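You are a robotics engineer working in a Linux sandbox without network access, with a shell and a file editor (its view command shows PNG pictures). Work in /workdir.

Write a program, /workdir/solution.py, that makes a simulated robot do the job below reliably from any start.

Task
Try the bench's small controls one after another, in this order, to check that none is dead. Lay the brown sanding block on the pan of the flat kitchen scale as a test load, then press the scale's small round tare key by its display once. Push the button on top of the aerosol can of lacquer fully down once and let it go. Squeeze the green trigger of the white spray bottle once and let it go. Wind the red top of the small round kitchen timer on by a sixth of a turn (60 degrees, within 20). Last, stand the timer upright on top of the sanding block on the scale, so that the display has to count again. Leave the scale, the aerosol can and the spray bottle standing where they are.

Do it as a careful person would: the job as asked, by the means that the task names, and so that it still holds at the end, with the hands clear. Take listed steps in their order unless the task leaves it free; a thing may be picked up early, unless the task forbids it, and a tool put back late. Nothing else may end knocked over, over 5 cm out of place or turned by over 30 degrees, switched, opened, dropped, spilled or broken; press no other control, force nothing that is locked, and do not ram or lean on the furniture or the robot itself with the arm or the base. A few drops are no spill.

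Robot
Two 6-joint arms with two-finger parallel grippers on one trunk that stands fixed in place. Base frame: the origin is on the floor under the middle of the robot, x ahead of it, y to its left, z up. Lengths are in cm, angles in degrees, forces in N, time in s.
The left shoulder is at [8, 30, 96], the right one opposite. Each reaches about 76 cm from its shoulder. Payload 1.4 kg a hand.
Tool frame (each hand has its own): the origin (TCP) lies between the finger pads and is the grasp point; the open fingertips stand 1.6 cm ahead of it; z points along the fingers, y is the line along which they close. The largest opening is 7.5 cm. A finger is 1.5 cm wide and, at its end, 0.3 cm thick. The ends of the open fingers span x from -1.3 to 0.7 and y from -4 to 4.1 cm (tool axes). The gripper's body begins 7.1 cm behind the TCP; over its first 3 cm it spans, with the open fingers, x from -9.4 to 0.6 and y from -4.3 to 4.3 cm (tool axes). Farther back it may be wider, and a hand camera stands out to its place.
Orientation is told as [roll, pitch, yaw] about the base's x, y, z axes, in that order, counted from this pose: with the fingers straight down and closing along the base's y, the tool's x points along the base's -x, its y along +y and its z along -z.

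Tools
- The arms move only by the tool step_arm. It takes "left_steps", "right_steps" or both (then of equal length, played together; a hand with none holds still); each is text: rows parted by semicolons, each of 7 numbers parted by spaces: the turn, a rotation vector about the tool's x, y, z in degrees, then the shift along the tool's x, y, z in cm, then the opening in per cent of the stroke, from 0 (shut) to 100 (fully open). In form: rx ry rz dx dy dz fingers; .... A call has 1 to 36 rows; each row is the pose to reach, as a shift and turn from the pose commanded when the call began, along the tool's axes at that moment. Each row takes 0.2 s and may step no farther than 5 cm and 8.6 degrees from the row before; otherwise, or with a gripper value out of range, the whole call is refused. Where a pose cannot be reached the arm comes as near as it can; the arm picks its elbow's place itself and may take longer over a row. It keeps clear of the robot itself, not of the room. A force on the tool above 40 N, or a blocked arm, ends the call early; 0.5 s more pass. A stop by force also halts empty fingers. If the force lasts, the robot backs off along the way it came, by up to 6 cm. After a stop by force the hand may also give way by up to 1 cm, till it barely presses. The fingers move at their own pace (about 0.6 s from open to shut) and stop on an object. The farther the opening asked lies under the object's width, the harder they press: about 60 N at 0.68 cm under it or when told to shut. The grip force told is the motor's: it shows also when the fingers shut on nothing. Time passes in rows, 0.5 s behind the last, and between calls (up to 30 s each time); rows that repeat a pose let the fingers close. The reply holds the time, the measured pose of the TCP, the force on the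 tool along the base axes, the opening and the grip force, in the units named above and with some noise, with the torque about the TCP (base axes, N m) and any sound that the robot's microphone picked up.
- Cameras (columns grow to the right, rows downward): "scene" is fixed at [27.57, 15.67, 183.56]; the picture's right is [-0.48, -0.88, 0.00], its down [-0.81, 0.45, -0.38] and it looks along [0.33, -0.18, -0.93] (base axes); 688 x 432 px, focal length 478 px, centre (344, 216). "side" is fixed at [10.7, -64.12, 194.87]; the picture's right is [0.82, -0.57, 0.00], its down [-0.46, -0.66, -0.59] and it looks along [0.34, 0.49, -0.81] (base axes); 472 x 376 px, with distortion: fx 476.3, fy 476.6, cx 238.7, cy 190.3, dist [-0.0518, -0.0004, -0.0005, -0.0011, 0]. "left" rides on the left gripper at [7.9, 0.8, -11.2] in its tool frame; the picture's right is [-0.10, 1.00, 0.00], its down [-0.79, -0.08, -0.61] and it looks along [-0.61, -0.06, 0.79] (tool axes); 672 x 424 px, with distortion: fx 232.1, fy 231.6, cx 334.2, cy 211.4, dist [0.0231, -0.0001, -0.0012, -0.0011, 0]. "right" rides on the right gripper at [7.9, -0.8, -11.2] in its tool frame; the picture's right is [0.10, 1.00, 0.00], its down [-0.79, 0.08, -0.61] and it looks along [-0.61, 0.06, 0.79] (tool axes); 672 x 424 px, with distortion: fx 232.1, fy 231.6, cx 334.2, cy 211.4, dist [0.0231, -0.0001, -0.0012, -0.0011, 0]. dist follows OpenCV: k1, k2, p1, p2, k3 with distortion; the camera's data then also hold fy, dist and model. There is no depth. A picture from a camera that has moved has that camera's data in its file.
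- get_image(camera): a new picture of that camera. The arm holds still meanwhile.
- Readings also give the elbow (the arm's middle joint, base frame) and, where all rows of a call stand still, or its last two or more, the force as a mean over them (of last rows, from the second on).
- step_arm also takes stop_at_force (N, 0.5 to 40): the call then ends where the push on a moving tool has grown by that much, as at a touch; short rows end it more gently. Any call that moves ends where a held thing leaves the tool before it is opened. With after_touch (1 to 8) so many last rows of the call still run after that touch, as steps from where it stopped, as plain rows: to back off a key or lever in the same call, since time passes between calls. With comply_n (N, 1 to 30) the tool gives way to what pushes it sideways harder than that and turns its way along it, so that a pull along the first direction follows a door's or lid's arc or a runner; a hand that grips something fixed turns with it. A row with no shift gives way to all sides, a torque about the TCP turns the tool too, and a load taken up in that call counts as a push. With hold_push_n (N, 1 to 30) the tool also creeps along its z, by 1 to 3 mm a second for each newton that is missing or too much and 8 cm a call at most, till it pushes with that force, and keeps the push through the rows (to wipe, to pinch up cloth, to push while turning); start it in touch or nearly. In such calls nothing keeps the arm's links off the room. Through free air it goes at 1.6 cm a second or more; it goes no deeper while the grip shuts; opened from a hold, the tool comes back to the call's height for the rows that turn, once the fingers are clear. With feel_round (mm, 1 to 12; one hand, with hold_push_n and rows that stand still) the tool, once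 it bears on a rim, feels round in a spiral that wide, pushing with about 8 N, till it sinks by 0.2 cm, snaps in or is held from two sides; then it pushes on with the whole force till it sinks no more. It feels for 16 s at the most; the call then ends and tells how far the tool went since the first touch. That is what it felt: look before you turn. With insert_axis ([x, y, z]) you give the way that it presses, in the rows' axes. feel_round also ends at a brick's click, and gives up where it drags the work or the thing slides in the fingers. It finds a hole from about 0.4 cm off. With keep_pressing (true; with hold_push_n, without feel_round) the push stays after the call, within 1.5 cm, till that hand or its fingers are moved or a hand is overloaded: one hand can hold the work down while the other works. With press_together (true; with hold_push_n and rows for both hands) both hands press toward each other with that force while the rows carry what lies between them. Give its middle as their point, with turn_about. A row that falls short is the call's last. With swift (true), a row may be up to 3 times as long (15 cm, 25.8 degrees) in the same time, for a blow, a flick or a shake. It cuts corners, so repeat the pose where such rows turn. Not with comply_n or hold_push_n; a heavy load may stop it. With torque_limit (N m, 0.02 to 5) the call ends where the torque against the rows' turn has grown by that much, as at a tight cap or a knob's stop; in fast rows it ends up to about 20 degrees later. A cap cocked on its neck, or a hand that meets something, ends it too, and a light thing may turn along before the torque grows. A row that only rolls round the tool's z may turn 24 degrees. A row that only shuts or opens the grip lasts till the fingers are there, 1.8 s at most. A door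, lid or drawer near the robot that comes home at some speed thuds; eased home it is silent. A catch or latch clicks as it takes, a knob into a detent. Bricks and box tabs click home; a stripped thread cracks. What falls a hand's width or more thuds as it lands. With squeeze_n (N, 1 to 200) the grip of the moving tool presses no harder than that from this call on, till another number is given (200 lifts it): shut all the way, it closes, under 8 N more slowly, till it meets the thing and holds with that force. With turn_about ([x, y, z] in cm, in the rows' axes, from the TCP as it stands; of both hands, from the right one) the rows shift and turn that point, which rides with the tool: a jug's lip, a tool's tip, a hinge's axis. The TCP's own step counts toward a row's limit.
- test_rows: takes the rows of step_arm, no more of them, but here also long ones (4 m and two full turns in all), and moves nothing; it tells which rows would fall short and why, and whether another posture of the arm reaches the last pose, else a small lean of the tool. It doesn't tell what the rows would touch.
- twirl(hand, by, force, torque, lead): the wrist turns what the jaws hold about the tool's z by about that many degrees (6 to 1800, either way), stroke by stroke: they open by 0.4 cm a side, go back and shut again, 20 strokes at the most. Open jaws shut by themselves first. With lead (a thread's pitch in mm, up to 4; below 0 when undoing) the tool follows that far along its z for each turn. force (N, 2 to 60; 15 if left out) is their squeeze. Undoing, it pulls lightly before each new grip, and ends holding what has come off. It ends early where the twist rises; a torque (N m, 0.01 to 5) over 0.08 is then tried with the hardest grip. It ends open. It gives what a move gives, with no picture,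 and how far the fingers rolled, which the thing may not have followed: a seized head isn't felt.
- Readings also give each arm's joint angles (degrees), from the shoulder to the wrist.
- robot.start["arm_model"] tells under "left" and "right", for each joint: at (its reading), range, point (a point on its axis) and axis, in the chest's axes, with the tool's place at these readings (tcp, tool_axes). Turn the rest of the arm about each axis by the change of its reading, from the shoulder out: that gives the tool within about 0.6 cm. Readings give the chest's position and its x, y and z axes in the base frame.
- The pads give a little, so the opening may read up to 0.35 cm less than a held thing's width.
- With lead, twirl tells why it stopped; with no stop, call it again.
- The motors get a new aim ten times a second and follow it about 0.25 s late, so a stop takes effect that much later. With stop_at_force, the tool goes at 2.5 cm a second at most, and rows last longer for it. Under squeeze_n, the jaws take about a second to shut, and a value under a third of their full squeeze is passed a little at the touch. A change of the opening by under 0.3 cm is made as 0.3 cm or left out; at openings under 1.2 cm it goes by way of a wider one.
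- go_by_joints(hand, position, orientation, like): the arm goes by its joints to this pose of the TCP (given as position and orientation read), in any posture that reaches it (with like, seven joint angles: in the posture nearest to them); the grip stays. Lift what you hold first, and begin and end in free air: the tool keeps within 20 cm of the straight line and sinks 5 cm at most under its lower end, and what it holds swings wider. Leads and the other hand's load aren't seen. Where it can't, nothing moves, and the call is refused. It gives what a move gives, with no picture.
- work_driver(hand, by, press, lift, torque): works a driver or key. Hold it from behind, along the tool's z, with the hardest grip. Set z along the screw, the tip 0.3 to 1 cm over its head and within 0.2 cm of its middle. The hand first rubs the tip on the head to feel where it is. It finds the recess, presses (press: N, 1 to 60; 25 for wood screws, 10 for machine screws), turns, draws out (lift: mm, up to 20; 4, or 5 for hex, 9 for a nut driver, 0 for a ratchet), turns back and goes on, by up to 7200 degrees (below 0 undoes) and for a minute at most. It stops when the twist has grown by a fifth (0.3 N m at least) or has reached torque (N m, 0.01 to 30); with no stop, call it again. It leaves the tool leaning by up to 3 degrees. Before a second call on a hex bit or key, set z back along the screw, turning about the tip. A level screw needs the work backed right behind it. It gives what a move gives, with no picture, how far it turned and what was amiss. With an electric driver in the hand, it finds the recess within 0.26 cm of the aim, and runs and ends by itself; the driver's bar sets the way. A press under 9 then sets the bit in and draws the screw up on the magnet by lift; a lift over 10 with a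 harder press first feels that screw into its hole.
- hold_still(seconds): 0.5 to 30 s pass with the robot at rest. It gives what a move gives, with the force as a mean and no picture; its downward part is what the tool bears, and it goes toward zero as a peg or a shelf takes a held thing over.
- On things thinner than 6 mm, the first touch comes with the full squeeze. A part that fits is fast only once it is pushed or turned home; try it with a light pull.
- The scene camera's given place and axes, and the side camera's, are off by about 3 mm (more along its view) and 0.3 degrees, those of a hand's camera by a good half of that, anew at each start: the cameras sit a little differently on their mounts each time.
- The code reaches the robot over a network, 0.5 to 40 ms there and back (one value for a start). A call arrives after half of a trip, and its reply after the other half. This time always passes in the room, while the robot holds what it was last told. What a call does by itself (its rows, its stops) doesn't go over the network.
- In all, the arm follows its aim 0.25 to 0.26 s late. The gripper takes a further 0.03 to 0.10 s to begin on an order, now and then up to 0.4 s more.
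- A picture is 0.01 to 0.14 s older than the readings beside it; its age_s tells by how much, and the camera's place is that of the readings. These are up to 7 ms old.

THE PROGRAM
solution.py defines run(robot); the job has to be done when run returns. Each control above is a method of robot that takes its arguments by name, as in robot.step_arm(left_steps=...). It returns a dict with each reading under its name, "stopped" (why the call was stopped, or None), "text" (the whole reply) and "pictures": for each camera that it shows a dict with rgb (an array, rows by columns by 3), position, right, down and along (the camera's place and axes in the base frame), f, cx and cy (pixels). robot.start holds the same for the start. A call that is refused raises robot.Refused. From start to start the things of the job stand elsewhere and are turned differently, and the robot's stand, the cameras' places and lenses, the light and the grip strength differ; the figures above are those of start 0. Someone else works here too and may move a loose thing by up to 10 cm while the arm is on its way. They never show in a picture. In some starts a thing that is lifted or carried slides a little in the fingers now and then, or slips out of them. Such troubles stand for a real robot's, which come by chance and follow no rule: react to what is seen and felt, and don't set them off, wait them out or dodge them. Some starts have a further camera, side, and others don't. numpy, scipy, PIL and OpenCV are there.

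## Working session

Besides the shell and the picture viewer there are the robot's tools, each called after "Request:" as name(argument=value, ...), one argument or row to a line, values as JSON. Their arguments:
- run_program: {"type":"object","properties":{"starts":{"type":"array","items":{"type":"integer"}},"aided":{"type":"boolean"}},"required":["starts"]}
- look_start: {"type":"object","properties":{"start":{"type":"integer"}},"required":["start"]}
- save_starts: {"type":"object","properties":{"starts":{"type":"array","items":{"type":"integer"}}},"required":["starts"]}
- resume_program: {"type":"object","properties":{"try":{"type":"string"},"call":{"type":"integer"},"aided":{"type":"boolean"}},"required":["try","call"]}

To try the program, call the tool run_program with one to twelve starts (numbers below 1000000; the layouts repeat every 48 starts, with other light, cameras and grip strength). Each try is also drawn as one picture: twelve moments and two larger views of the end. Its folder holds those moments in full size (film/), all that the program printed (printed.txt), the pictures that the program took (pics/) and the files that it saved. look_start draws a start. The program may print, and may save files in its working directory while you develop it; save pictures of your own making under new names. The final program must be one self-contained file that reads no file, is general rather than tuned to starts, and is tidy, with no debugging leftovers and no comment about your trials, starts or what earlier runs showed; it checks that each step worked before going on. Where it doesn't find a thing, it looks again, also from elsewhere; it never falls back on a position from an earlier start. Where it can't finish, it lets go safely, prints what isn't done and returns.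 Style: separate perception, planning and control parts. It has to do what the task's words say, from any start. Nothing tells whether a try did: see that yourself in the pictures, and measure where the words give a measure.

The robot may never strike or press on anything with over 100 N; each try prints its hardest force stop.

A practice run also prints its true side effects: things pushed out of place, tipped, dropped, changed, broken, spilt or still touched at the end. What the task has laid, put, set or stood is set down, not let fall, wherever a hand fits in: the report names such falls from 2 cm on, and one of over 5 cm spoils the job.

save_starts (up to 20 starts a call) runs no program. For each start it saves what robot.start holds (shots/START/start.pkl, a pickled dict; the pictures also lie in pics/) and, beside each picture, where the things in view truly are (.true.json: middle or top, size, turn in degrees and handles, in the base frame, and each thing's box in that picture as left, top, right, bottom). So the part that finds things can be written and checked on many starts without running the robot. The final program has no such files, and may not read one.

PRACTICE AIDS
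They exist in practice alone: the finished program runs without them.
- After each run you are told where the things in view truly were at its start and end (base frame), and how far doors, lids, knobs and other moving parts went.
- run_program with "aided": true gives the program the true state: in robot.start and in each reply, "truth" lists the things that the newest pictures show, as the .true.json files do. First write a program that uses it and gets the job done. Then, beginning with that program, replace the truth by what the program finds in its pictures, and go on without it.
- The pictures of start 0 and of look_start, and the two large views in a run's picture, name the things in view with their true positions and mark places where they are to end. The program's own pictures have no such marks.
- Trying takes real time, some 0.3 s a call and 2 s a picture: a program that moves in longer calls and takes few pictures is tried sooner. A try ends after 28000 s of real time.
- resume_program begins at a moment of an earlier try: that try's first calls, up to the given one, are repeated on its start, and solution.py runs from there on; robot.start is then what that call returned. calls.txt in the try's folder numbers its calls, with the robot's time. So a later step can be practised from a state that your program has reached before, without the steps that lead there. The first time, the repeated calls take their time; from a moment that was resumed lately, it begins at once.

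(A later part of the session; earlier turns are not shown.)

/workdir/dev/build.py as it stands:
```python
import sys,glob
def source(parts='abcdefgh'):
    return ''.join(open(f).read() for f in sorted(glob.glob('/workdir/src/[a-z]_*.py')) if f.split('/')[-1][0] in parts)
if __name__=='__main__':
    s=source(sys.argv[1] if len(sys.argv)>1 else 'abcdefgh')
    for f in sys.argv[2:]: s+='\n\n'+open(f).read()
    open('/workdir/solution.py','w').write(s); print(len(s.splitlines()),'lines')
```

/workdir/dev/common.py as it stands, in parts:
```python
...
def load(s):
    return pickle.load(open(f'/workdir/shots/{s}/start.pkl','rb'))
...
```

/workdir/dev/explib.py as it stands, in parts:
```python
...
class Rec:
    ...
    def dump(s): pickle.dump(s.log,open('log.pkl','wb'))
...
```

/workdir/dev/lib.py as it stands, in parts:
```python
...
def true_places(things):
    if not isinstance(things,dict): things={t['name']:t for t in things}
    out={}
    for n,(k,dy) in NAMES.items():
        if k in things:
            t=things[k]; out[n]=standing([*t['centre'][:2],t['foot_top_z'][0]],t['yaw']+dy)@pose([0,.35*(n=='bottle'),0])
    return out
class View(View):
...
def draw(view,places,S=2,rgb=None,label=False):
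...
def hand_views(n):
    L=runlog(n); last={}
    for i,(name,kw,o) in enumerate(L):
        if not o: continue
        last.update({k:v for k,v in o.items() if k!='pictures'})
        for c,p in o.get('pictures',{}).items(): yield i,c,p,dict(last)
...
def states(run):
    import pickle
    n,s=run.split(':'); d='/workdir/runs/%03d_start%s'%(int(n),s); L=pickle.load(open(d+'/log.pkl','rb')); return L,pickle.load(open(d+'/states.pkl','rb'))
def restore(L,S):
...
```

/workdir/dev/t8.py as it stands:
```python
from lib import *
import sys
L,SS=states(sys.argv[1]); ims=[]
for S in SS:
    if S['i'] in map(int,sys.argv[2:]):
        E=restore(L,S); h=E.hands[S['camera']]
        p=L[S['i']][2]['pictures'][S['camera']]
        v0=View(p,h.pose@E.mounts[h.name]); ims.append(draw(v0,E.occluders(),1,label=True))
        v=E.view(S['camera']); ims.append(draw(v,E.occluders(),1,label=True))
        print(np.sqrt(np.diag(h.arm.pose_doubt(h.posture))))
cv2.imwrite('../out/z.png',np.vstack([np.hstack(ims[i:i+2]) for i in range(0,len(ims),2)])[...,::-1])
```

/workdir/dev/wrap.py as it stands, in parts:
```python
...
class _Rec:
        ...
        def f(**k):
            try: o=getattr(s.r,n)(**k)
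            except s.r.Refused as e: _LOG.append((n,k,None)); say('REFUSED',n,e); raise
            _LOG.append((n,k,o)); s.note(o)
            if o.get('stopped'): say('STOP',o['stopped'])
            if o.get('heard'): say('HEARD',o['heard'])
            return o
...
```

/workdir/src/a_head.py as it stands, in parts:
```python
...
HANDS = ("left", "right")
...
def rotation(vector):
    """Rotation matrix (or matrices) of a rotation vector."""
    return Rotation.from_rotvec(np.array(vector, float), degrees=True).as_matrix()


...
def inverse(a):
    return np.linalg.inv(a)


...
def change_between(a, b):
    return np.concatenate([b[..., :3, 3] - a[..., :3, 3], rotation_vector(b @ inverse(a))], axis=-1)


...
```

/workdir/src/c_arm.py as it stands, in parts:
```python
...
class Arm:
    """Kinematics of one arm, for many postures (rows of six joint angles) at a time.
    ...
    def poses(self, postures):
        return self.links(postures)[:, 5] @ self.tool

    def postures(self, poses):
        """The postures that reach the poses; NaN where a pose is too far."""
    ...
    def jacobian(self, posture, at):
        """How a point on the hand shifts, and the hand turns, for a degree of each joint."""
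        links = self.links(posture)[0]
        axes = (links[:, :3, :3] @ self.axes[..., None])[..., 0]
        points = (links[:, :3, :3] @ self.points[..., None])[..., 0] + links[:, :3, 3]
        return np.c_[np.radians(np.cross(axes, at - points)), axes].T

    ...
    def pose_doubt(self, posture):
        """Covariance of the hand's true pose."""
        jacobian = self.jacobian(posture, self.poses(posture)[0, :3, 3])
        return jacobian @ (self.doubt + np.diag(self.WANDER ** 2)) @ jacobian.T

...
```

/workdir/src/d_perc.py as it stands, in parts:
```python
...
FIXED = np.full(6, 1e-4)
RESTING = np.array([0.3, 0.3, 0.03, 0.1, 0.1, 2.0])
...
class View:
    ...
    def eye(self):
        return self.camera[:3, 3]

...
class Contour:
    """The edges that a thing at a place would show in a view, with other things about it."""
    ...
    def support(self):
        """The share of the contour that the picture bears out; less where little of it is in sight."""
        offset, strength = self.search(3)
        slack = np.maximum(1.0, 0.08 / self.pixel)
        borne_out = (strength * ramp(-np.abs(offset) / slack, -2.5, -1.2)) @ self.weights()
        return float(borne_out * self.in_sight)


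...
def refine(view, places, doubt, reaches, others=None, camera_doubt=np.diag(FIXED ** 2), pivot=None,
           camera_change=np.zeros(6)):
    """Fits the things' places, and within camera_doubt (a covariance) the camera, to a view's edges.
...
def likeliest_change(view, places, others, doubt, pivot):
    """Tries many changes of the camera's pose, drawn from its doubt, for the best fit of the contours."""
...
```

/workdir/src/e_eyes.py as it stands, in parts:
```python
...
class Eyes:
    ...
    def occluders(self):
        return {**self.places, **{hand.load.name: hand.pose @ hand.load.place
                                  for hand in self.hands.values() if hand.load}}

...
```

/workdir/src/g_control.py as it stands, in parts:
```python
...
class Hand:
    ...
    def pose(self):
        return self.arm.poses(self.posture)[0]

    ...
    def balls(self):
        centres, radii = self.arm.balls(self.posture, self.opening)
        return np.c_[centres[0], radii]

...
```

```bash
cd /workdir/dev; export OMP_NUM_THREADS=1; sed -n '/#17 /,/lay_block ==/p' ../runs/025_start21/out.txt | grep -v "view s\|set_fingers (7" | cut -c1-190; sed -n '/push_can ==/,/TROUBLE/p' ../runs/025_start21/out.txt | cut -c1-170 | head -14; python3 t8.py 25:21 98
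```

```text
 30.0 #17 follow r 1 (43.2,11.9,89.6 az89 t34) lag [ 0.1  0.   0.   0.1 -0.4 -0. ]
 30.0 #18 view right sc0.99 bl0.92 ti0.72 st0.95 d=[ 1.  -0.8  0.9  0.3 -0.9 -0.9]
 30.0 #18 look ok bl(42.8,14.1,80.0|88)  T bl[43.0, 14.0, 81.5]|-90,0 ti[59.2, 27.6, 81.7]|-100,0 0.0 -0.0 -0.0 -0.0
 34.6 #19 follow r 2 (42.8,14.1,83.3 az88 t34) lag [ 0.  -0.1 -0.1 -0.3  0.1 -0.1]
 34.6 #19 settle [ 0.04 -0.14 -0.07 -0.28  0.1  -0.06]
 34.6 #20 view right sc0.90 bl0.92 ti0.72 st0.64 d=[-0.  -0.2  0.2 -0.5  0.4 -0.1]
 34.6 #20 look ok bl(42.4,13.7,80.0|88)  T bl[43.0, 14.0, 81.5]|-90,0 ti[59.2, 27.6, 81.7]|-100,0 0.0 -0.0 -0.0 -0.0
 37.5 #22 settle [ 0.13 -0.06 -0.01  0.03 -0.22 -0.  ]
 37.5 #23 view right sc0.91 bl0.90 ti0.79 st0.67 d=[-0.2 -0.  -0.1 -0.1  0.4  0.2]
 37.5 #23 look ok bl(42.4,13.6,80.0|88)  T bl[43.0, 14.0, 81.5]|-90,0 ti[59.2, 27.6, 81.7]|-100,0 0.0 -0.0 -0.0 -0.0
 40.1 #24 set_fingers (0,) 6.12 T bl[43.1, 14.0, 81.5]|-90,0 ti[59.2, 27.6, 81.7]|-100,0 0.0 -0.0 -0.0 -0.0
 42.2 #25 STOP stopped in row 6 (right hand): the held thing left the tool; the commanded pose is now the measured one
 42.9 #26 TROUBLE Failure('the right arm was stopped (stopped in row 6 (right hand): the held thing left the tool; the commanded pose is now the measured one)') bl[42.9, 14.3, 81.5]|-89,0 ti
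 48.6 #28 follow r 2 (42.3,11.4,91.8 az88 t35) lag [-0.  -0.  -0.3 -0.4  0.5  0.1]
 55.7 #29 follow r 1 (32.0,-36.0,108.0 az22 t43) lag [ 0.1  0.  -0.2  0.1  0.5  0.4]
 55.7 #32 view left sc0.90 ti0.63 ca0.83 bo0.75 st0.74 bl1.00 d=[-0.2 -0.1  0.1 -0.   0.1 -0. ]
 55.7 #33 view right sc0.63 ti0.74 ca0.45 bo0.76 st0.61 bl0.79 d=[-0.   0.1 -0.4  0.1  0.3  0.1]
 55.7 #33 survey sc(49.5,-0.2,80.0|-1) ti(59.5,27.7,80.0|0) ca(60.1,-18.0,80.0|0) bo(45.1,-26.1,80.0|6) st(43.1,25.1,80.0|-1) bl(42.9,14.3,80.0|90)
 65.7 #34 follow r 1 (42.9,12.0,89.6 az90 t34) lag [ 0.  -0.1  0.1  0.1 -0.1  0.1]
 65.7 #35 view right sc0.78 ti0.75 st0.95 bl0.92 d=[ 0.4 -0.   0.4  0.5 -0.8 -0.1]
 65.7 #35 look ok bl(42.5,14.1,80.0|89)  T bl[42.9, 14.3, 81.5]|-89,0 ti[59.2, 27.6, 81.7]|-100,0 0.0 -0.0 -0.0 -0.0
 70.0 #36 follow r 2 (42.5,14.1,83.3 az89 t34) lag [ 0.5  0.4  1.1  1.1 -1.3  0.2]
 75.4 #40 settle [ 0.7   0.63  0.91  1.62 -1.83 -0.17]
 75.4 #41 view right sc1.00 ti0.72 st0.76 bl0.00 d=[ 0.1  0.1  0.1  0.  -0.6  0. ]
 75.4 #43 search block bl(46.1,16.5,80.0|90)
 75.4 #43 look NO bl(46.1,16.5,80.0|90)  T bl[46.6, 16.8, 81.5]|-88,0 ti[59.2, 27.6, 81.7]|-100,0 0.0 -0.0 -0.0 -0.0
 81.0 #44 follow r 2 (42.6,12.0,89.7 az89 t35) lag [-0.4 -0.3 -1.  -1.1  1.1  0.2]
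 88.4 #45 follow r 1 (32.0,-36.0,108.0 az22 t43) lag [ 0.1 -0.  -0.1  0.1  0.5  0.3]
 93.8 #46 follow l 1 (46.1,18.2,90.0 az-89 t24) lag [ 0.1  0.2 -0.1 -0.   0.3  0.4]
 93.8 #47 view left sc0.97 bo0.64 st0.68 bl0.87 d=[-0.4 -0.5 -0.5  0.3  0.9 -0.3]
 93.8 #47 look ok bl(46.5,16.7,80.0|90)  T bl[46.5, 16.7, 81.5]|-88,0 ti[59.2, 27.6, 81.7]|-100,0 0.0 -0.0 -0.0 -0.0
 98.2 #48 follow l 2 (46.5,16.7,83.4 az-89 t24) lag [ 0.1  0.2 -0.3  0.1  0.2  0.4]
 99.5 #49 settle [-0.1   0.01 -0.29  0.12  0.48 -0.01]
 99.5 #50 view left sc0.95 bo0.47 st0.10 bl0.97 d=[ 0.1 -0.1 -0.  -0.  -1.  -0.3]
 99.5 #52 search stamp st(43.3,25.2,80.0|0)
 99.5 #52 look ok bl(46.5,16.9,80.0|90)  T bl[46.5, 16.7, 81.5]|-88,0 ti[59.2, 27.6, 81.7]|-100,0 0.0 -0.0 -0.0 -0.0
104.6 #54 settle [ 0.13  0.08 -0.12 -0.09 -0.11  0.12]
104.6 #55 view left sc0.95 bo0.52 st0.61 bl0.99 d=[ 0.  -0.  -0.   0.  -0.4 -0.1]
104.6 #55 look ok bl(46.8,16.7,80.0|90)  T bl[46.5, 16.7, 81.5]|-88,0 ti[59.2, 27.6, 81.7]|-100,0 0.0 -0.0 -0.0 -0.0
107.2 #56 set_fingers (0,) 6.10 T bl[46.3, 16.7, 81.5]|-88,0 ti[59.2, 27.6, 81.7]|-100,0 0.0 -0.0 -0.0 -0.0
109.2 #57 follow l 1 (46.6,16.8,85.4 az-89 t24) lag [ 0.1  0.  -0.2 -0.   0.2  0. ]
114.6 #58 follow l 2 (51.6,0.1,87.0 az-60 t25) lag [0.2 0.3 0.  0.1 0.1 0.4]
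115.9 #59 settle [ 0.09  0.07 -0.03 -0.08  0.06  0.12]
115.9 #60 view left sc0.96 ca0.63 bo0.64 bl0.66 d=[-0.2 -0.  -0.1  0.2  0.3 -0. ] load bl(51.7,0.0,83.6|119)
115.9 #60 look ok sc(50.4,-0.1,80.0|-1)  T bl[51.3, 0.0, 85.1]|-60,0 ti[59.2, 27.6, 81.7]|-100,0 0.0 -0.0 -0.0 -0.0
119.2 #61 follow l 2 (51.9,-0.0,84.6 az-60 t25) lag [ 0.3  0.2  0.3 -0.5 -0.1  0.4]
125.3 #63 follow l 2 (51.1,1.4,91.3 az-60 t25) lag [ 0.3  0.3 -0.4  0.1  0.4  0.4]
125.3 #64 view left sc0.99 ca0.38 bo0.74 bl0.90 d=[-0.  -0.1 -0.  -0.1  0.  -0.2]
125.3 #64 look ok bl(52.4,-0.1,81.8|119)  T bl[51.9, -0.1, 83.3]|-60,0 ti[59.2, 27.6, 81.7]|-100,0 0.0 -0.0 -0.0 -0.0
125.3 #64 lay_block ========== DONE
199.2 #95 push_can ========== DONE
205.3 #96 follow r 1 (38.4,-28.2,99.4 az5 t85) lag [ 0.1 -0.2 -0.7 -0.3  0.8 -0.3]
207.7 #97 set_fingers (7.5,) 7.50 T bl[51.9, -0.1, 83.3]|-60,0 ti[59.2, 27.6, 81.7]|-100,0 0.0 -0.0 -0.0 -0.0
207.7 #98 view right bo0.07 d=[ 0.  0.  0. -0.  0. -0.]
207.7 #99 view scene sc0.99 ti0.80 ca0.68 bo0.67 st0.86 bl1.00
207.7 #100 view side sc0.97 ti0.64 ca0.60 bo0.65 st0.98 bl0.99
207.7 #100 search bottle bo(45.1,-26.0,80.0|5)
207.7 #100 look NO bo(45.1,-26.0,80.0|5)  T bl[51.9, -0.1, 83.3]|-60,0 ti[59.2, 27.6, 81.7]|-100,0 0.0 -0.0 -0.0 -0.0
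213.2 #101 follow r 1 (38.4,-28.2,99.4 az5 t85) lag [ 0.  -0.1 -0.6 -0.   0.7 -0.1]
213.2 #101 set_fingers (7.5,) 7.50 T bl[51.9, -0.1, 83.3]|-60,0 ti[59.2, 27.6, 81.7]|-100,0 0.0 -0.0 -0.0 -0.0
213.2 #102 view right bo0.07 d=[ 0.  0.  0.  0. -0. -0.]
213.2 #103 view scene sc0.99 ti0.81 ca0.68 bo0.68 st0.87 bl1.00
213.2 #104 view side sc0.97 ti0.66 ca0.59 bo0.64 st0.98 bl0.98
213.2 #104 search bottle bo(45.1,-26.0,80.0|5)
[0.18 0.24 0.39 0.59 0.7  0.59]
```

View /workdir/out/z.png

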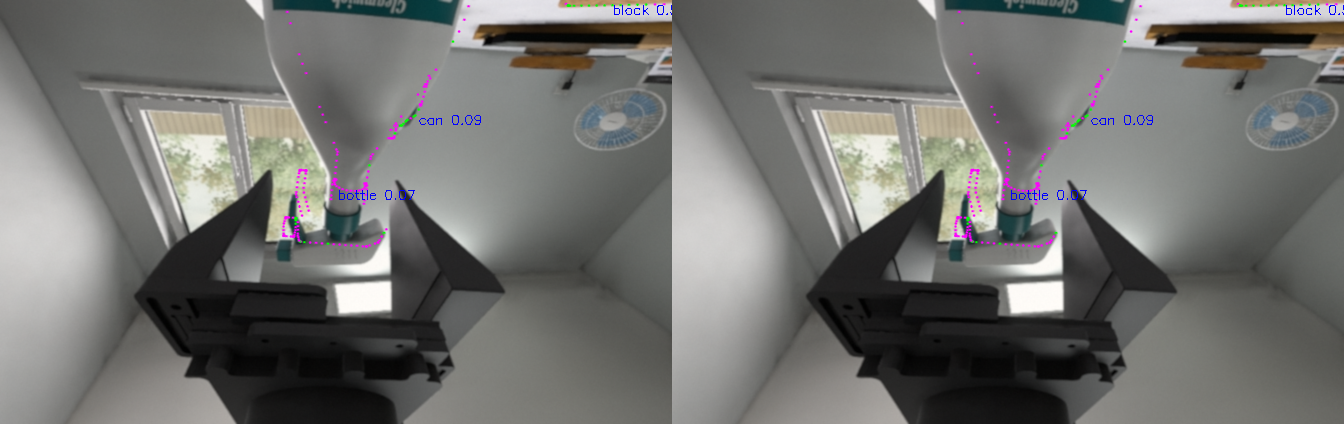

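```bash
cd /workdir/dev; export OMP_NUM_THREADS=1; cat > t12.py <<'E'
from lib import *
import sys
L,SS=states(sys.argv[1]); ims=[]
for S in SS:
    if S['i'] in map(int,sys.argv[2:]):
        E=restore(L,S); h=E.hands[S['camera']]; w=S['wanted']
        p=L[S['i']][2]['pictures'][S['camera']]
        print(S['i'],np.sqrt(np.diag(h.arm.pose_doubt(h.posture))),h.arm.offsets,h.posture,E.places[w][:3,3],true_places(S['truth'])[w][:3,3])
        for d in (h.arm.pose_doubt(h.posture),4*h.arm.pose_doubt(h.posture),np.diag([1,1,1,2,2,2.])**2,np.diag([1.5,1.5,1.5,3,3,3.])**2):
            v=View(p,h.pose@E.mounts[h.name],np.concatenate([x.balls() for x in E.hands.values()])); c0=v.camera
            ch={w:E.places[w]}; o=E.occluders()
            c=likeliest_change(v,ch,o,d,h.pose[:3,3]); f,_=refine(v,ch,RESTING,(8,5,3,3),o,d,h.pose[:3,3],c)
            print(c,change_between(h.pose,v.camera@inverse(E.mounts[h.name])),Contour(v,w,f[w],o).support())
            ims.append(draw(v,f,1,label=True))
cv2.imwrite('../out/z.png',np.vstack([np.hstack(ims[i:i+2]) for i in range(0,len(ims),2)])[...,::-1])
E
python3 t12.py 25:21 98 106
```

```text
98 [0.18 0.24 0.39 0.59 0.7  0.59] [-2.22  3.64 -2.79  7.11 -1.26  1.38] [  0.98 -34.96 167.31 -36.09  86.14  -0.42] [ 45.05 -26.05  80.  ] [ 45.08 -25.95  80.  ]
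[ 0.08 -0.13  0.48  0.23 -0.95 -0.39] [-0.01 -0.18 -0.05 -0.13  0.08 -0.39] 0.11974428730511265
[-0.41  0.58 -2.11  0.77  4.35  1.24] [-0.34  0.32 -1.92  0.17  3.83  0.74] 0.5116284382822006
[ 1.24  0.54 -1.59  1.32  0.33  1.88] [ 1.03  0.56 -2.    2.08 -0.97  1.78] 0.7003978193548303
[ 1.92  1.09 -1.3   3.39  1.33 -2.26] [ 1.21  0.48 -2.04  2.02 -1.7   2.92] 0.7109557604133118
106 [0.48 0.56 0.65 1.37 1.11 0.97] [-2.22  3.64 -2.79  7.11 -1.26  1.38] [  0.58 -34.76 167.31 -36.69  85.44  -0.42] [ 45.13 -26.    80.  ] [ 45.08 -25.95  80.  ]
[-0.35  0.19  0.22  0.95 -0.88 -0.23] [-0.1   0.13  0.06  1.06 -0.11 -0.31] 0.11523716645134088
[ 0.47  0.67 -1.53  0.32  3.73  1.43] [ 0.33  0.61 -1.73  0.37  3.64  1.22] 0.5289415559366558
[ 1.24  0.67 -1.56  0.64  0.76  2.21] [ 1.17  0.76 -1.9   2.07 -1.33  2.02] 0.6945632404739469
[ 1.77  0.85 -1.62  0.5   0.14  0.13] [ 1.31  0.66 -1.97  2.02 -1.97  3.32] 0.6865083466161004
```

```bash
cd /workdir/dev; export OMP_NUM_THREADS=1; cat > t13.py <<'E'
from lib import *
import sys,pickle
# true hand poses from fits to the true places
for run in sys.argv[1:]:
    L,SS=states(run); out=[]
    for S in SS:
        if S['camera'] not in HANDS: continue
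        E=restore(L,S); h=E.hands[S['camera']]; o=L[S['i']][2]; p=o['pictures'][S['camera']]
        T=dict(S['truth']); T.update({t['name']:t for t in o.get('truth',[])}); P=true_places(T)
        v=View(p,h.pose@E.mounts[h.name],np.concatenate([x.balls() for x in E.hands.values()])); c0=v.camera
        ch={n:q for n,q in P.items() if not(h.load and h.load.name==n) and Contour(v,n,q,P).in_sight>.6}
        if not ch: continue
        best=None
        for d in (h.arm.pose_doubt(h.posture),np.diag([1,1,1,2,2,2.])**2):
            v.camera=c0; c=likeliest_change(v,ch,P,d,h.pose[:3,3]); _,rem=refine(v,ch,FIXED,(8,5,3,3),P,np.diag([1,1,1,2,2,2.])**2,h.pose[:3,3],c)
            s=np.mean([Contour(v,n,q,P).support() for n,q in ch.items()])
            if best is None or s>best[0]: best=(s,v.camera@inverse(E.mounts[h.name]),rem)
            if s>.7: break
        out.append(dict(i=S['i'],hand=h.name,wanted=S['wanted'],caller=S['caller'],s=best[0],true=best[1],rem=best[2],pred=h.pose,doubt=h.arm.pose_doubt(h.posture),reading=h.reading,offsets=h.arm.offsets,load=h.load and h.load.name,n=len(ch),places=S['places'],P=P))
    pickle.dump((dict(L[0][2],pictures=None),out),open('/tmp/hp_%s.pkl'%run,'wb'))
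E
time (python3 t13.py 23:0 23:1 23:7 24:2 24:3 24:4 24:5 25:6 25:9 25:10 25:11 &  python3 t13.py 24:8 24:12 24:14 24:20 25:15 25:16 25:17 25:18 25:19 25:21 25:22; wait)
cat > t14.py <<'E'
from lib import *
import glob,pickle
G={}
for f in sorted(glob.glob('/tmp/hp_*.pkl')):
    st,out=pickle.load(open(f,'rb')); arms={h:Arm(st,h) for h in HANDS}; last={}
    for o in out:
        first=last.get(o['hand']) is None or np.abs(last[o['hand']]-o['reading']).max()>25; last[o['hand']]=o['reading']
        if o['s']<.55: continue
        raw=change_between(arms[o['hand']].poses(o['reading'])[0],o['true']); pe=change_between(o['pred'],o['true'])
        G.setdefault((str(o['wanted']) if o['caller']=='look' else 'park',first),[]).append(np.r_[raw,pe,np.sqrt(np.diag(o['doubt'])),np.sqrt(np.diag(o['rem']))])
for k,v in sorted(G.items()):
    v=np.array(v); r=np.sqrt((v**2).mean(0)); print(k,len(v),'\n raw mean',v[:,:6].mean(0),'rms',r[:6],'\n pred rms',r[6:12],'max',np.abs(v[:,6:12]).max(0),'doubt',r[12:18])
E
python3 t14.py
```

```text
('None', np.True_) 1 
 raw mean [ 0.16  0.2  -0.24  2.3   0.63  1.05] rms [0.16 0.2  0.24 2.3  0.63 1.05] 
 pred rms [0.01 0.25 0.04 0.88 0.08 0.55] max [0.01 0.25 0.04 0.88 0.08 0.55] doubt [0.3  0.31 0.27 0.54 0.7  0.67]
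('block', np.False_) 73 
 raw mean [ 0.02  0.12 -0.48  1.41  0.59 -0.07] rms [0.26 0.73 0.87 2.99 2.57 2.24] 
 pred rms [0.41 0.26 0.18 0.34 0.47 0.76] max [1.01 0.8  0.63 1.18 1.35 2.39] doubt [0.3  0.31 0.32 0.57 0.66 0.68]
('block', np.True_) 41 
 raw mean [-0.03  0.1  -0.43  0.71  0.76  0.15] rms [0.3  0.78 0.87 2.88 2.65 2.18] 
 pred rms [0.65 0.63 0.82 0.71 0.5  0.62] max [1.71 1.84 2.51 1.86 1.53 1.58] doubt [0.32 0.36 0.42 0.63 0.7  0.68]
('bottle', np.False_) 40 
 raw mean [ 0.25 -0.03 -1.6   0.12  2.44  0.8 ] rms [1.06 0.12 2.55 2.68 4.04 1.44] 
 pred rms [0.86 0.59 0.92 0.88 0.7  0.74] max [1.84 1.4  1.99 2.1  1.6  2.12] doubt [0.5  0.59 0.47 1.34 0.92 0.84]
('bottle', np.True_) 26 
 raw mean [ 0.1  -0.1  -1.3   0.11  1.31  1.07] rms [1.02 0.15 2.29 2.53 3.63 1.5 ] 
 pred rms [0.85 0.56 0.86 0.71 0.63 0.73] max [1.84 1.51 2.05 1.81 1.14 1.9 ] doubt [0.28 0.31 0.38 0.75 0.68 0.68]
('can', np.False_) 31 
 raw mean [ 0.16  0.09 -0.77 -0.32  1.1   0.6 ] rms [0.66 0.22 1.36 1.77 2.87 1.25] 
 pred rms [0.33 0.41 0.13 0.32 0.47 0.42] max [1.13 0.89 0.29 0.92 1.34 1.01] doubt [0.23 0.35 0.45 0.62 0.67 0.77]
('can', np.True_) 23 
 raw mean [-0.05  0.12 -0.35 -0.48 -0.12  0.37] rms [0.66 0.17 1.02 2.13 2.22 1.23] 
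 pred rms [0.45 0.55 0.21 0.62 0.45 0.35] max [1.19 1.3  0.6  1.34 0.89 1.29] doubt [0.22 0.33 0.43 0.65 0.66 0.59]
('park', np.False_) 37 
 raw mean [-0.34 -0.11 -0.   -0.5   0.41  0.61] rms [0.42 0.36 0.53 1.8  2.26 1.85] 
 pred rms [0.44 0.4  0.4  0.22 0.28 0.32] max [0.99 1.14 1.28 0.54 0.64 0.96] doubt [0.28 0.25 0.3  0.6  0.68 0.58]
('park', True) 153 
 raw mean [-0.3  -0.08 -0.08  0.51  0.41  0.27] rms [0.43 0.42 0.66 2.28 2.84 2.1 ] 
 pred rms [0.55 0.53 0.59 0.98 1.38 1.41] max [1.97 1.76 1.92 3.27 5.26 5.22] doubt [0.65 0.56 0.49 2.48 1.85 3.36]
('scale', np.False_) 42 
 raw mean [-0.07  0.01 -0.33  0.71  0.11  0.43] rms [0.25 0.63 0.6  2.5  2.07 2.14] 
 pred rms [0.48 0.28 0.14 0.29 0.56 0.51] max [1.37 0.68 0.35 0.62 1.84 1.32] doubt [0.31 0.33 0.31 0.61 0.67 0.74]
('scale', np.True_) 33 
 raw mean [ 0.02 -0.04 -0.43  0.24  0.77  0.31] rms [0.21 0.71 0.71 2.27 2.17 1.97] 
 pred rms [0.52 0.39 0.41 0.51 0.46 0.67] max [1.18 1.3  1.23 1.37 0.82 1.92] doubt [0.29 0.36 0.37 0.61 0.69 0.66]
('timer', np.False_) 225 
 raw mean [-0.2   0.11 -0.39  0.28  1.29  0.37] rms [0.42 0.36 0.84 2.04 2.92 2.2 ] 
 pred rms [0.52 0.36 0.14 0.4  0.91 0.77] max [1.69 0.91 0.49 1.71 4.16 3.24] doubt [0.28 0.35 0.36 0.59 0.72 0.77]
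('timer', np.True_) 177 
 raw mean [-0.1   0.1  -0.28  0.18  1.47  0.35] rms [0.32 0.3  0.7  1.81 2.64 2.23] 
 pred rms [0.49 0.35 0.22 0.4  0.72 0.43] max [1.37 1.   0.93 1.22 2.19 1.89] doubt [0.28 0.35 0.36 0.58 0.75 0.77]
real	2m7.055s
user	3m44.439s
sys	0m3.375s
```

```bash
cd /workdir/dev; export OMP_NUM_THREADS=1; cat > t15.py <<'E'
from lib import *
import glob,pickle
G={}
for f in sorted(glob.glob('/tmp/hp_*.pkl')):
    st,out=pickle.load(open(f,'rb'))
    for h in HANDS:
        arm=Arm(st,h); O=[]
        for o in out:
            if o['hand']==h and o['s']>.55 and not o['load'] and all(np.abs(o['reading']-q['reading']).max()>3 for q in O): O.append(o)
        if len(O)<4: continue
        x=np.zeros(6)
        for _ in range(3):
            A=np.eye(6)/25; b=-x/25
            for o in O:
                q=o['reading']+x; p=arm.poses(q)[0]; J=arm.jacobian(q,p[:3,3]); W=np.linalg.inv(o['rem']+np.diag([.15,.15,.15,.3,.3,.3])**2); e=change_between(p,o['true'])
                A+=J.T@W@J; b+=J.T@W@e
            x=x+np.linalg.solve(A,b)
        R=np.array([change_between(arm.poses(o['reading']+x)[0],o['true']) for o in O])
        for o,r in zip(O,R): G.setdefault(str(o['wanted']) if o['caller']=='look' else 'park',[]).append(r)
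        print(f[8:-4],h[0],len(O),x,'rms',np.sqrt((R**2).mean(0)),'last',O[-1]['offsets']-x)
for k,v in G.items(): v=np.array(v); print(k,len(v),v.mean(0),v.std(0))
E
python3 t15.py
```

```text
23:0 l 13 [ 0.27  1.91 -2.8   3.24  0.44 -3.74] rms [0.2  0.22 0.21 0.4  0.6  0.4 ] last [ 0.22  0.91 -1.36  0.36  1.42  0.21]
23:0 r 8 [-0.34 -0.48  1.09 -1.07 -1.42 -2.07] rms [0.45 0.31 0.35 0.57 0.75 0.63] last [-0.1  -0.08  0.83 -0.68 -0.02 -0.51]
23:1 l 16 [-0.15  0.19 -0.17  0.28 -0.82 -3.73] rms [0.27 0.15 0.25 0.27 0.84 0.46] last [-0.13  0.42 -0.71  0.73  0.19 -0.04]
23:1 r 4 [-1.62  1.63 -1.54  2.84 -1.31  2.99] rms [0.39 0.2  0.38 0.76 0.37 0.34] last [ 0.22  0.4  -0.42 -0.35  0.64  0.23]
23:7 l 19 [ 1.05  0.79 -1.13  1.08  3.23  1.51] rms [0.13 0.2  0.12 0.27 0.49 0.73] last [ 0.03  0.86 -1.54  0.9   0.68 -0.08]
23:7 r 8 [-0.13 -0.52  1.31 -1.15 -0.43  1.56] rms [0.21 0.21 0.17 0.26 0.46 0.45] last [ 0.14  0.49 -0.32  0.06 -0.1  -0.36]
24:12 l 20 [-0.41  0.8  -1.09  1.29 -0.91  0.76] rms [0.15 0.18 0.2  0.52 0.63 0.24] last [-0.23 -0.5   1.27 -0.8   0.23 -0.26]
24:12 r 4 [-0.91  0.28  0.24  0.13 -2.88 -3.63] rms [0.3  0.13 0.26 0.59 0.63 0.57] last [-0.11 -0.46  0.22  0.63 -0.21 -0.02]
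24:14 l 19 [ 0.3   1.88 -2.62  2.7   1.67  2.01] rms [0.1  0.23 0.27 0.41 0.41 0.31] last [-0.4  -0.07 -0.08  0.06  0.37 -0.32]
24:14 r 8 [-0.48  0.48 -0.11  0.39 -0.85 -1.76] rms [0.22 0.18 0.08 0.49 0.54 0.19] last [ 0.13  0.38 -0.48 -0.28  0.55 -0.25]
24:2 l 15 [-0.03  2.18 -2.54  3.18  1.07  0.04] rms [0.21 0.4  0.27 0.37 0.54 0.2 ] last [ 0.16 -0.65  0.66  0.1   0.77  0.36]
24:2 r 4 [-0.59  2.12 -1.97  2.78  0.18  0.79] rms [0.51 0.5  0.28 0.25 0.22 0.15] last [-0.1  -0.47  0.81 -0.5   0.21 -0.05]
24:20 l 14 [-0.25 -1.17  1.93 -2.16 -0.71  1.2 ] rms [0.28 0.15 0.29 0.41 0.38 0.31] last [-0.1   0.78 -0.46  0.01  0.1  -0.67]
24:20 r 8 [ 0.32  1.79 -1.79  2.06  1.8   1.19] rms [0.19 0.3  0.3  0.5  0.66 0.4 ] last [-0.19  0.4   0.04 -0.01 -0.36 -0.31]
24:3 l 19 [ 0.61 -3.26  5.51 -4.77  0.37  1.27] rms [0.94 0.5  0.54 0.44 2.01 0.96] last [ 0.2   0.84 -0.67 -1.02  0.14 -0.85]
24:3 r 11 [-0.39 -0.56  1.28 -1.26 -1.2  -1.27] rms [0.3  0.3  0.25 0.46 0.68 0.38] last [ 0.19  0.34 -0.22 -0.07  0.16 -0.01]
24:4 l 10 [-0.21  1.41 -2.03  2.26 -0.46 -3.55] rms [0.09 0.21 0.22 0.37 0.28 0.15] last [-0.2  -0.42  1.04 -0.21  0.48 -0.54]
24:4 r 11 [ 0.7  -2.02  3.28 -3.76  0.41 -4.05] rms [0.49 0.24 0.48 0.25 0.38 0.43] last [ 0.21 -0.2   0.5  -0.39  0.48 -0.28]
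24:5 l 14 [-0.12  2.79 -4.41  4.64  1.74  4.36] rms [0.2  0.22 0.39 0.4  0.42 0.11] last [-0.27 -0.44  1.32 -0.88  1.48  0.36]
24:5 r 11 [-0.95 -1.09  2.01 -2.01 -3.1  -0.66] rms [0.29 0.33 0.32 0.31 0.51 0.32] last [ 0.02  0.72 -0.66 -0.46 -0.48 -0.42]
24:8 l 20 [ 0.05  0.41 -0.37  0.43 -0.19 -1.44] rms [0.17 0.12 0.24 0.45 0.84 0.42] last [-0.05 -0.2   0.66 -0.25  0.13  0.14]
25:10 l 15 [ 0.18  2.6  -3.58  4.04  1.69  0.09] rms [0.36 0.34 0.32 0.37 0.62 0.35] last [-0.27  0.3  -0.23  0.85  0.76  0.31]
25:10 r 8 [ 0.52  0.71 -0.52  0.72  1.46 -0.38] rms [0.27 0.21 0.24 0.45 0.62 0.25] last [-0.11  0.11 -0.07  0.17 -0.54 -0.08]
25:11 l 22 [ 0.13  0.27 -0.2   0.35 -0.41 -5.5 ] rms [0.15 0.15 0.13 0.47 0.51 0.3 ] last [ 0.09  1.3  -1.92  0.84  0.45 -0.45]
25:11 r 8 [-0.1   2.69 -2.83  4.17  0.03 -2.39] rms [0.29 0.42 0.54 0.29 0.71 0.46] last [-0.68  0.34  0.86  0.04 -0.71 -0.63]
25:15 l 29 [-0.41  2.16 -2.72  3.42  0.29  2.27] rms [0.27 0.37 0.34 0.31 0.69 0.3 ] last [-0.09  0.04  0.07  0.79  0.78  0.41]
25:16 l 8 [ 0.96  0.09 -0.14 -0.11  2.41 -0.85] rms [0.14 0.15 0.14 0.47 0.32 0.32] last [-0.91  0.91 -1.07  0.37  0.36 -0.36]
25:16 r 11 [ 0.54 -3.68  5.02 -6.67 -1.19 -2.62] rms [0.69 0.5  0.79 0.54 0.4  0.44] last [-0.16  0.91 -2.68  0.76 -0.3  -0.43]
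25:17 l 15 [-1.25 -2.89  4.29 -4.03 -2.55  3.77] rms [0.55 0.37 0.48 0.26 0.92 0.37] last [ 0.1   0.28  0.49 -0.3  -0.05 -0.4 ]
25:17 r 8 [ 0.41 -1.14  1.97 -2.46  0.13 -1.84] rms [0.36 0.22 0.29 0.26 0.39 0.31] last [ 0.02  0.61 -0.86  0.1  -0.29 -0.12]
25:18 l 11 [-0.37  2.25 -3.41  3.54 -0.19  2.43] rms [0.2  0.18 0.28 0.42 0.81 0.49] last [-0.59 -0.25  0.94 -0.4   0.86  0.38]
25:18 r 12 [-0.18 -1.24  2.31 -2.79 -1.71 -2.02] rms [0.34 0.24 0.41 0.4  0.54 0.46] last [-0.19  0.84 -1.53  0.14 -0.86 -0.48]
25:19 l 10 [-0.59  2.71 -3.98  4.55 -0.58  0.77] rms [0.22 0.28 0.32 0.2  0.53 0.33] last [ 0.12 -0.34  1.11  0.34  0.81  0.33]
25:19 r 11 [-1.21  1.21 -1.24  2.28 -2.75 -1.18] rms [0.24 0.31 0.32 0.32 0.59 0.55] last [ 0.08 -0.08  0.76  0.25 -0.57 -0.06]
25:21 l 7 [-0.49 -1.04  2.05 -2.34 -1.65  1.05] rms [0.27 0.19 0.34 0.24 0.33 0.44] last [ 0.29  0.05  0.17 -0.17 -0.29 -0.42]
25:21 r 11 [-2.25  2.74 -1.64  6.18 -1.86  1.43] rms [1.09 0.45 1.05 0.72 0.84 0.87] last [ 4.07  1.13  1.2  -3.6   2.17  3.66]
25:22 l 8 [-0.42  1.16 -1.71  2.61  0.02  3.5 ] rms [0.14 0.16 0.15 0.25 0.61 0.09] last [-0.31  0.69 -1.16  1.03  0.71  0.22]
25:22 r 11 [-0.52 -1.62  2.58 -2.9  -1.84  2.21] rms [0.35 0.43 0.32 0.26 0.41 0.28] last [-0.25  0.78 -1.    0.2   0.06  0.04]
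25:6 l 15 [-0.42  1.   -1.27  1.61 -0.25  0.12] rms [0.22 0.15 0.14 0.2  0.41 0.2 ] last [ 0.37 -0.26  0.63  0.38  0.75  0.36]
25:6 r 8 [-0.28  2.76 -2.85  4.07 -0.22 -1.47] rms [0.31 0.37 0.55 0.25 0.61 0.44] last [-0.63 -0.59  1.8  -0.21 -0.46 -0.74]
25:9 l 15 [-0.32  4.49 -6.28  7.68 -0.13 -2.73] rms [0.55 0.58 0.6  0.36 0.73 0.26] last [-0.53  0.58 -0.84  1.32  1.16  0.77]
25:9 r 8 [-1.21  0.97 -0.83  1.38 -2.23  2.04] rms [0.19 0.24 0.18 0.33 0.42 0.57] last [-0.01  0.12  0.15 -0.14 -0.62  0.12]
park 89 [-0.04 -0.15  0.    0.07 -0.48  0.04] [0.49 0.44 0.61 0.41 0.43 0.33]
block 80 [-0.01  0.01 -0.11  0.03 -0.19  0.03] [0.33 0.27 0.31 0.36 0.39 0.33]
timer 202 [-0.01 -0.04  0.08 -0.06  0.16 -0.04] [0.38 0.23 0.18 0.39 0.84 0.46]
scale 44 [ 0.1  -0.03  0.   -0.05 -0.34  0.08] [0.34 0.26 0.15 0.21 0.31 0.3 ]
can 47 [-0.08  0.14 -0.04 -0.22 -0.38  0.04] [0.19 0.16 0.19 0.38 0.45 0.32]
bottle 45 [-0.08 -0.   -0.3  -0.11  0.26  0.22] [0.35 0.3  0.54 0.46 0.68 0.71]
```

```bash
cd /workdir/dev; export OMP_NUM_THREADS=1; cat > t16.py <<'E'
from lib import *
import glob,pickle,sys
for a in sys.argv[1:]:
    h={'l':'left','r':'right'}[a[-1]]; st,out=pickle.load(open('/tmp/hp_%s.pkl'%a[:-1],'rb')); arm=Arm(st,h); O=[]
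    for o in out:
        if o['hand']==h and o['s']>.55 and all(np.abs(o['reading']-q['reading']).max()>8 for q in O):
            O.append(o); p=arm.poses(o['reading'])[0]; e=change_between(p,o['true'])
            print(a,o['i'],str(o['wanted'])[:3],o['reading'].round(0),'raw',e.round(1),'dq',(arm.postures(o['true'])[0]-o['reading']).round(1),'sd',np.sqrt(np.diag(o['rem'])).round(1))
E
python3 t16.py 25:9l 25:16r 25:21r
```

```text
25:9l 5 Non [ 0. 27. 93. 60. 91. -0.] raw [-0.1 -0.   0.  -0.3  5.3 -2.1] dq [ 0.2  4.7 -6.1  6.6 -0.2 -1.9] sd [0.1 0.1 0.1 0.1 0.3 0.1]
25:9l 11 Non [-26. -27. 112.  57.  59. -37.] raw [ 0.4 -1.1 -0.9 -0.7  4.9 -1.8] dq [ 3.9  3.8 -2.2  2.7  2.3  1. ] sd [0.2 0.1 0.2 0.2 0.3 0.2]
25:9l 18 blo [ 18.   6. 128.  -4.  98.  11.] raw [ 0.4  0.7 -2.1  3.9  5.3 -1.9] dq [-1.   5.2 -4.5  5.1 -0.7 -3.6] sd [0.  0.  0.  0.1 0.2 0.1]
25:9l 20 blo [ 20.  18. 126. -15.  99.  12.] raw [ 0.5  0.7 -2.1  4.1  5.3 -2.2] dq [-1.   4.8 -5.4  6.4 -0.9 -3.8] sd [0.  0.  0.  0.1 0.1 0.1]
25:9l 28 sca [ 32.  57.  50.  24. 105.  19.] raw [ 0.4  1.3 -2.5  5.4  5.3 -2. ] dq [ -1.2   8.7 -14.4  12.1  -0.9  -3.7] sd [0.2 0.  0.  0.2 0.2 0.4]
25:9l 32 blo [ 32.  47.  63.  22. 105.  19.] raw [ 0.5  1.5 -2.6  5.2  4.9 -1.7] dq [-1.4  6.2 -8.5  8.4 -0.9 -3.7] sd [0.  0.  0.  0.1 0.2 0.1]
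25:9l 69 tim [ 0. 38. 82. -2. 77. -6.] raw [ 0.6  0.2 -2.3  2.   6.2 -1.6] dq [-0.1  5.9 -9.6 10.4 -0.4 -2.7] sd [0.1 0.  0.  0.1 0.4 0.1]
25:9l 75 tim [ 1. 48. 78. -6. 78. -6.] raw [ 0.1  0.6 -2.2  2.   5.6 -1.2] dq [-0.4  4.5 -7.6  9.3 -0.3 -2.5] sd [0.1 0.  0.  0.1 0.5 0.1]
25:9l 82 tim [ -3.  57.  59.  13.  56. -27.] raw [ 0.2 -0.1 -2.   1.1  4.7 -1.7] dq [  0.2   7.1 -12.4  11.4  -0.2  -2.4] sd [0.  0.  0.  0.1 0.2 0.1]
25:9l 85 tim [ 1. 40. 77.  8. 79. -7.] raw [ 0.2  0.3 -2.3  2.   6.3 -1.6] dq [-0.2  6.1 -9.7 10.4 -0.2 -2.7] sd [0.1 0.  0.1 0.1 0.3 0.2]
25:9l 90 tim [ 2. 51. 70.  4. 79. -7.] raw [-0.1  0.6 -2.3  2.1  6.1 -1.4] dq [-0.4  5.5 -9.3 10.6 -0.2 -2.7] sd [0.1 0.  0.  0.1 0.5 0.2]
25:9l 97 tim [ -3.  61.  50.  23.  58. -29.] raw [-0.1 -0.1 -1.8  1.1  4.7 -1.7] dq [  0.2   7.8 -14.   12.   -0.1  -2.3] sd [0.  0.  0.  0.1 0.2 0.1]
25:9l 112 tim [ -0.  47.  66.  18.  75. -13.] raw [-0.   0.3 -2.1  1.7  6.1 -1.7] dq [ -0.1   6.7 -11.3  11.3  -0.1  -2.5] sd [0.1 0.  0.1 0.1 0.3 0.2]
25:9l 117 tim [  1.  58.  58.  14.  76. -12.] raw [-0.   0.4 -2.2  1.6  6.  -1.7] dq [ -0.3   8.1 -14.4  13.   -0.4  -2.6] sd [0.1 0.  0.  0.  0.3 0.1]
25:9l 125 blo [29. 56. 46. 28. 95.  8.] raw [ 0.3  1.4 -2.8  5.2  5.2 -2. ] dq [ -1.2  10.4 -17.7  14.   -0.9  -3.7] sd [0.  0.  0.  0.1 0.2 0.1]
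25:9l 132 tim [30. 45. 58. 26. 96. 10.] raw [ 0.6  1.2 -2.7  5.6  6.2 -1.7] dq [ -1.2   9.9 -16.4  14.3  -0.8  -3.4] sd [0.  0.  0.  0.1 0.2 0.1]
25:16r 6 Non [ 11.   8. 119.  54.  90.  11.] raw [ 0.   0.2 -0.   2.5 -5.1  2.7] dq [-0.1 -4.9  4.7 -5.3 -1.6 -2.8] sd [0.2 0.2 0.2 0.3 0.2 0.2]
25:16r 16 Non [-27. -15. 100.  69.  60. -37.] raw [-0.7 -1.   1.3 -3.2 -6.4  2.4] dq [-4.  -4.1  1.7 -1.4 -3.3 -6.4] sd [0.2 0.1 0.1 0.1 0.3 0.2]
25:16r 18 blo [ 55.  51.  56.  58. 106.  35.] raw [-0.8  1.5  0.2  3.5 -2.3  2.8] dq [ 1.6 -3.4  6.4 -7.6 -0.4 -1.2] sd [0.  0.  0.  0.1 0.2 0.1]
25:16r 20 blo [ 52.  54.  61.  49. 105.  33.] raw [-0.8  1.4  0.3  3.4 -2.5  2.8] dq [ 1.7 -3.5  6.4 -7.4 -0.4 -1.1] sd [0.  0.  0.  0.1 0.1 0.1]
25:16r 26 sca [29. 49. 60. 50. 96. 12.] raw [-0.4  0.9  0.6  2.1 -4.5  3.2] dq [ 1.1 -5.7  9.8 -9.2 -0.5 -2.1] sd [0.  0.  0.  0.1 0.2 0.1]
25:16r 33 sca [ 32.  19. 100.  44. 105.  33.] raw [-0.4  1.   0.6  2.8 -3.7  2.8] dq [ 1.3 -4.   4.8 -5.8 -0.8 -1.3] sd [0.  0.  0.  0.1 0.2 0.1]
25:16r 35 sca [ 31.  27. 104.  32. 104.  31.] raw [-0.4  1.   0.4  2.7 -3.9  3.1] dq [ 1.4 -3.8  5.5 -6.8 -0.8 -1.6] sd [0.  0.  0.  0.1 0.2 0.1]
25:16r 42 can [ 19.  15. 119. -34. 126.   4.] raw [-1.7  0.1  2.1 -1.4 -4.5  2.2] dq [ 0.8 -4.8  6.1 -7.1 -1.1 -3.6] sd [0.1 0.2 0.  0.4 0.7 2. ]
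25:16r 44 can [ 15.  26. 108. -35. 122.   5.] raw [-1.6  0.1  2.1 -1.7 -4.5  2.4] dq [ 0.3 -4.6  6.7 -7.9 -1.8 -3.6] sd [0.1 0.  0.  0.3 0.5 1.9]
25:16r 55 bot [ -2. -32. 164. -31.  93.   3.] raw [-1.6 -0.2  2.  -3.7 -6.1  2. ] dq [-1.6 -9.2  4.1 -1.3 -3.1 -3.8] sd [0.1 0.1 0.1 0.2 0.4 0.3]
25:16r 59 bot [ -4.  -9. 153. -42.  90.   3.] raw [-1.7 -0.1  2.2 -3.1 -5.8  2.3] dq [-1.3 -6.3  4.9 -4.6 -3.3 -3.2] sd [0.1 0.  0.1 0.3 0.6 0.9]
25:21r 6 Non [-16.  26.  94.  59.  90. -17.] raw [-0.9 -0.1 -0.5  2.9  4.5 -2.3] dq [-1.5  3.6 -3.2  4.8 -1.5  0.8] sd [0.2 0.2 0.1 0.2 0.5 0.7]
25:21r 16 Non [-26. -25. 108.  58.  61. -41.] raw [-0.   1.  -2.1  5.8  6.9 -1.7] dq [ 1.2  4.2 -0.4  2.7 -0.2  4.3] sd [0.2 0.1 0.1 0.1 0.3 0.2]
25:21r 18 blo [ 45.  51.  49.  46.  67. -43.] raw [ 0.3 -2.5 -1.8 -4.6  7.3 -2.1] dq [ -2.5   6.5 -10.5  12.2  -1.7   0.5] sd [0.  0.  0.1 0.3 0.2 0.1]
25:21r 20 blo [ 48.  57.  55.  35.  68. -39.] raw [ 0.5 -2.6 -1.7 -4.8  7.4 -1.9] dq [ -2.8   6.2 -10.5  12.7  -2.3   0.3] sd [0.  0.  0.  0.2 0.2 0.1]
25:21r 68 sca [ 41.  22.  96.  37. 106.  35.] raw [ 0.4 -2.1 -1.3 -2.8  5.8 -2.1] dq [-3.2  3.7 -3.8  6.3 -1.8 -0.5] sd [0.  0.  0.  0.1 0.2 0.1]
25:21r 71 sca [ 40.  26. 103.  25. 106.  35.] raw [ 0.3 -1.9 -1.4 -2.8  5.7 -1.7] dq [-2.8  3.9 -4.2  6.5 -1.7 -0.5] sd [0.  0.  0.  0.1 0.1 0.1]
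25:21r 98 bot [  3. -39. 170. -43.  87.  -2.] raw [ 1.3 -0.2 -4.7  2.4  8.4  1. ] dq [-2.5 13.2 -0.7 -4.4 -3.6  2.6] sd [0.1 0.1 0.1 0.3 0.6 1.2]
```

```bash
cd /workdir/dev; export OMP_NUM_THREADS=1; cat > t17.py <<'E'
from lib import *
import glob,pickle
from scipy.optimize import least_squares
D=[]
for f in sorted(glob.glob('/tmp/hp_*.pkl')):
    st,out=pickle.load(open(f,'rb'))
    for h in HANDS:
        arm=Arm(st,h); O=[]
        for o in out:
            if o['hand']==h and o['s']>.6 and not o['load'] and all(np.abs(o['reading']-q['reading']).max()>8 for q in O): O.append(o)
        if len(O)>=6: D.append((f[8:-4]+h[0],arm,np.array([o['reading'] for o in O]),np.array([o['true'] for o in O]),np.array([np.linalg.cholesky(np.linalg.inv(o['rem']+np.diag([.1,.1,.1,.25,.25,.25])**2)).T for o in O])))
def model(arm,q,x,parts):
    k=6; P=arm.poses(q+x[:6])
    if 'b' in parts: P=pose(x[k:k+3])@P; k+=3
    if 't' in parts: P=P@pose(x[k:k+3]); k+=3
    if 'R' in parts: P=pose((0,0,96))@pose((0,0,0),rotation(x[k:k+3]))@pose((0,0,-96))@P; k+=3
    if 'r' in parts: P=P@pose((0,0,0),rotation(x[k:k+3])); k+=3
    return P
for parts in ('','b','t','R','r','bt','br'):
    tot=[]; X=[]
    for name,arm,q,T,W in D:
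        n=6+3*len(parts)
        f=lambda x:np.r_[(W@change_between(model(arm,q,x,parts),T)[...,None]).ravel(),x/5]
        x=least_squares(f,np.zeros(n)).x; tot.append(f(x)[:-n].reshape(-1,6)); X.append(x)
        if parts=='b' and name in('25:9l','25:16r','25:21r','24:3l','25:17l','24:5l'): print('  ',name,x,change_between(arm.poses(arm.zero)[0],model(arm,arm.zero[None],x,parts)[0]))
    print(repr(parts),'chi',np.sqrt((np.concatenate(tot)**2).mean(0)),'mean',np.mean(X,0),'sd',np.std(X,0))
E
python3 t17.py
```

```text
'' chi [2.66 2.58 2.7  1.2  1.63 0.97] mean [-0.19  0.59 -0.52  0.82 -0.27 -0.24] sd [0.64 1.81 2.56 3.12 1.42 2.33]
   24:3l [ 0.25  1.   -1.58 -3.01  0.47  1.12 -2.18  0.24  0.1 ] [-0.19  0.13 -0.11  0.43 -3.59  0.88]
   24:5l [-0.28  0.87 -0.6   2.92  1.6   4.17  0.85 -0.3   0.17] [-0.16  0.    0.15  1.66  3.14  4.42]
   25:16r [-0.43  0.18  0.33 -5.76 -1.51 -3.13 -2.23 -0.02  0.36] [-0.09  0.4  -0.16  2.35 -4.92  2.75]
   25:17l [-1.27  0.73 -0.96 -2.8  -2.4   3.8  -1.7   0.12  0.41] [-0.08 -0.07  0.17 -2.39 -3.03  5.04]
   25:21r [-0.03 -0.63  0.03  7.69 -0.8   2.89  2.74 -0.5  -1.15] [-0.2   0.83 -0.12  2.66  6.63 -2.95]
   25:9l [-0.5   0.93 -1.    6.52 -0.51 -2.93  1.93 -0.33 -0.31] [-0.36  0.03  0.15 -0.66  6.46 -2.4 ]
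'b' chi [1.05 1.32 1.39 1.06 1.36 0.77] mean [-0.15  0.38 -0.19  0.7  -0.29 -0.23  0.12 -0.11  0.  ] sd [0.44 0.34 0.52 2.62 1.4  2.46 1.04 0.23 0.27]
't' chi [1.82 2.03 2.41 1.15 1.42 0.98] mean [-0.28  0.59 -0.3   0.6  -0.32 -0.32 -0.1  -0.08 -0.07] sd [0.65 1.17 1.74 3.16 1.4  2.34 0.32 0.2  0.46]
'R' chi [1.16 1.37 0.88 0.82 1.34 0.78] mean [-0.45  1.09  0.19  0.33 -0.41 -0.13  0.16 -0.8  -0.29] sd [1.93 0.53 0.51 2.42 1.41 2.36 0.23 0.47 1.84]
'r' chi [2.36 2.5  2.39 1.4  1.34 0.91] mean [-0.21  0.6  -0.58  0.98 -0.33 -0.24 -0.2  -0.23  0.39] sd [0.66 1.63 2.14 2.74 1.35 4.91 0.53 0.69 4.26]
'bt' chi [0.87 1.22 1.2  1.03 1.35 0.76] mean [-0.22  0.37 -0.22  0.73 -0.32 -0.3   0.09 -0.32 -0.31 -0.2   0.16 -0.25] sd [0.45 0.34 0.6  2.6  1.39 2.45 1.04 0.36 0.32 0.17 0.27 0.18]
'br' chi [1.03 1.24 1.29 0.96 1.27 0.76] mean [-0.12  0.41 -0.18  0.89 -0.29  0.33  0.2  -0.01  0.06 -0.23 -0.33  0.38] sd [0.44 0.28 0.61 2.63 1.34 2.59 1.06 0.24 0.28 0.27 0.26 1.56]
```

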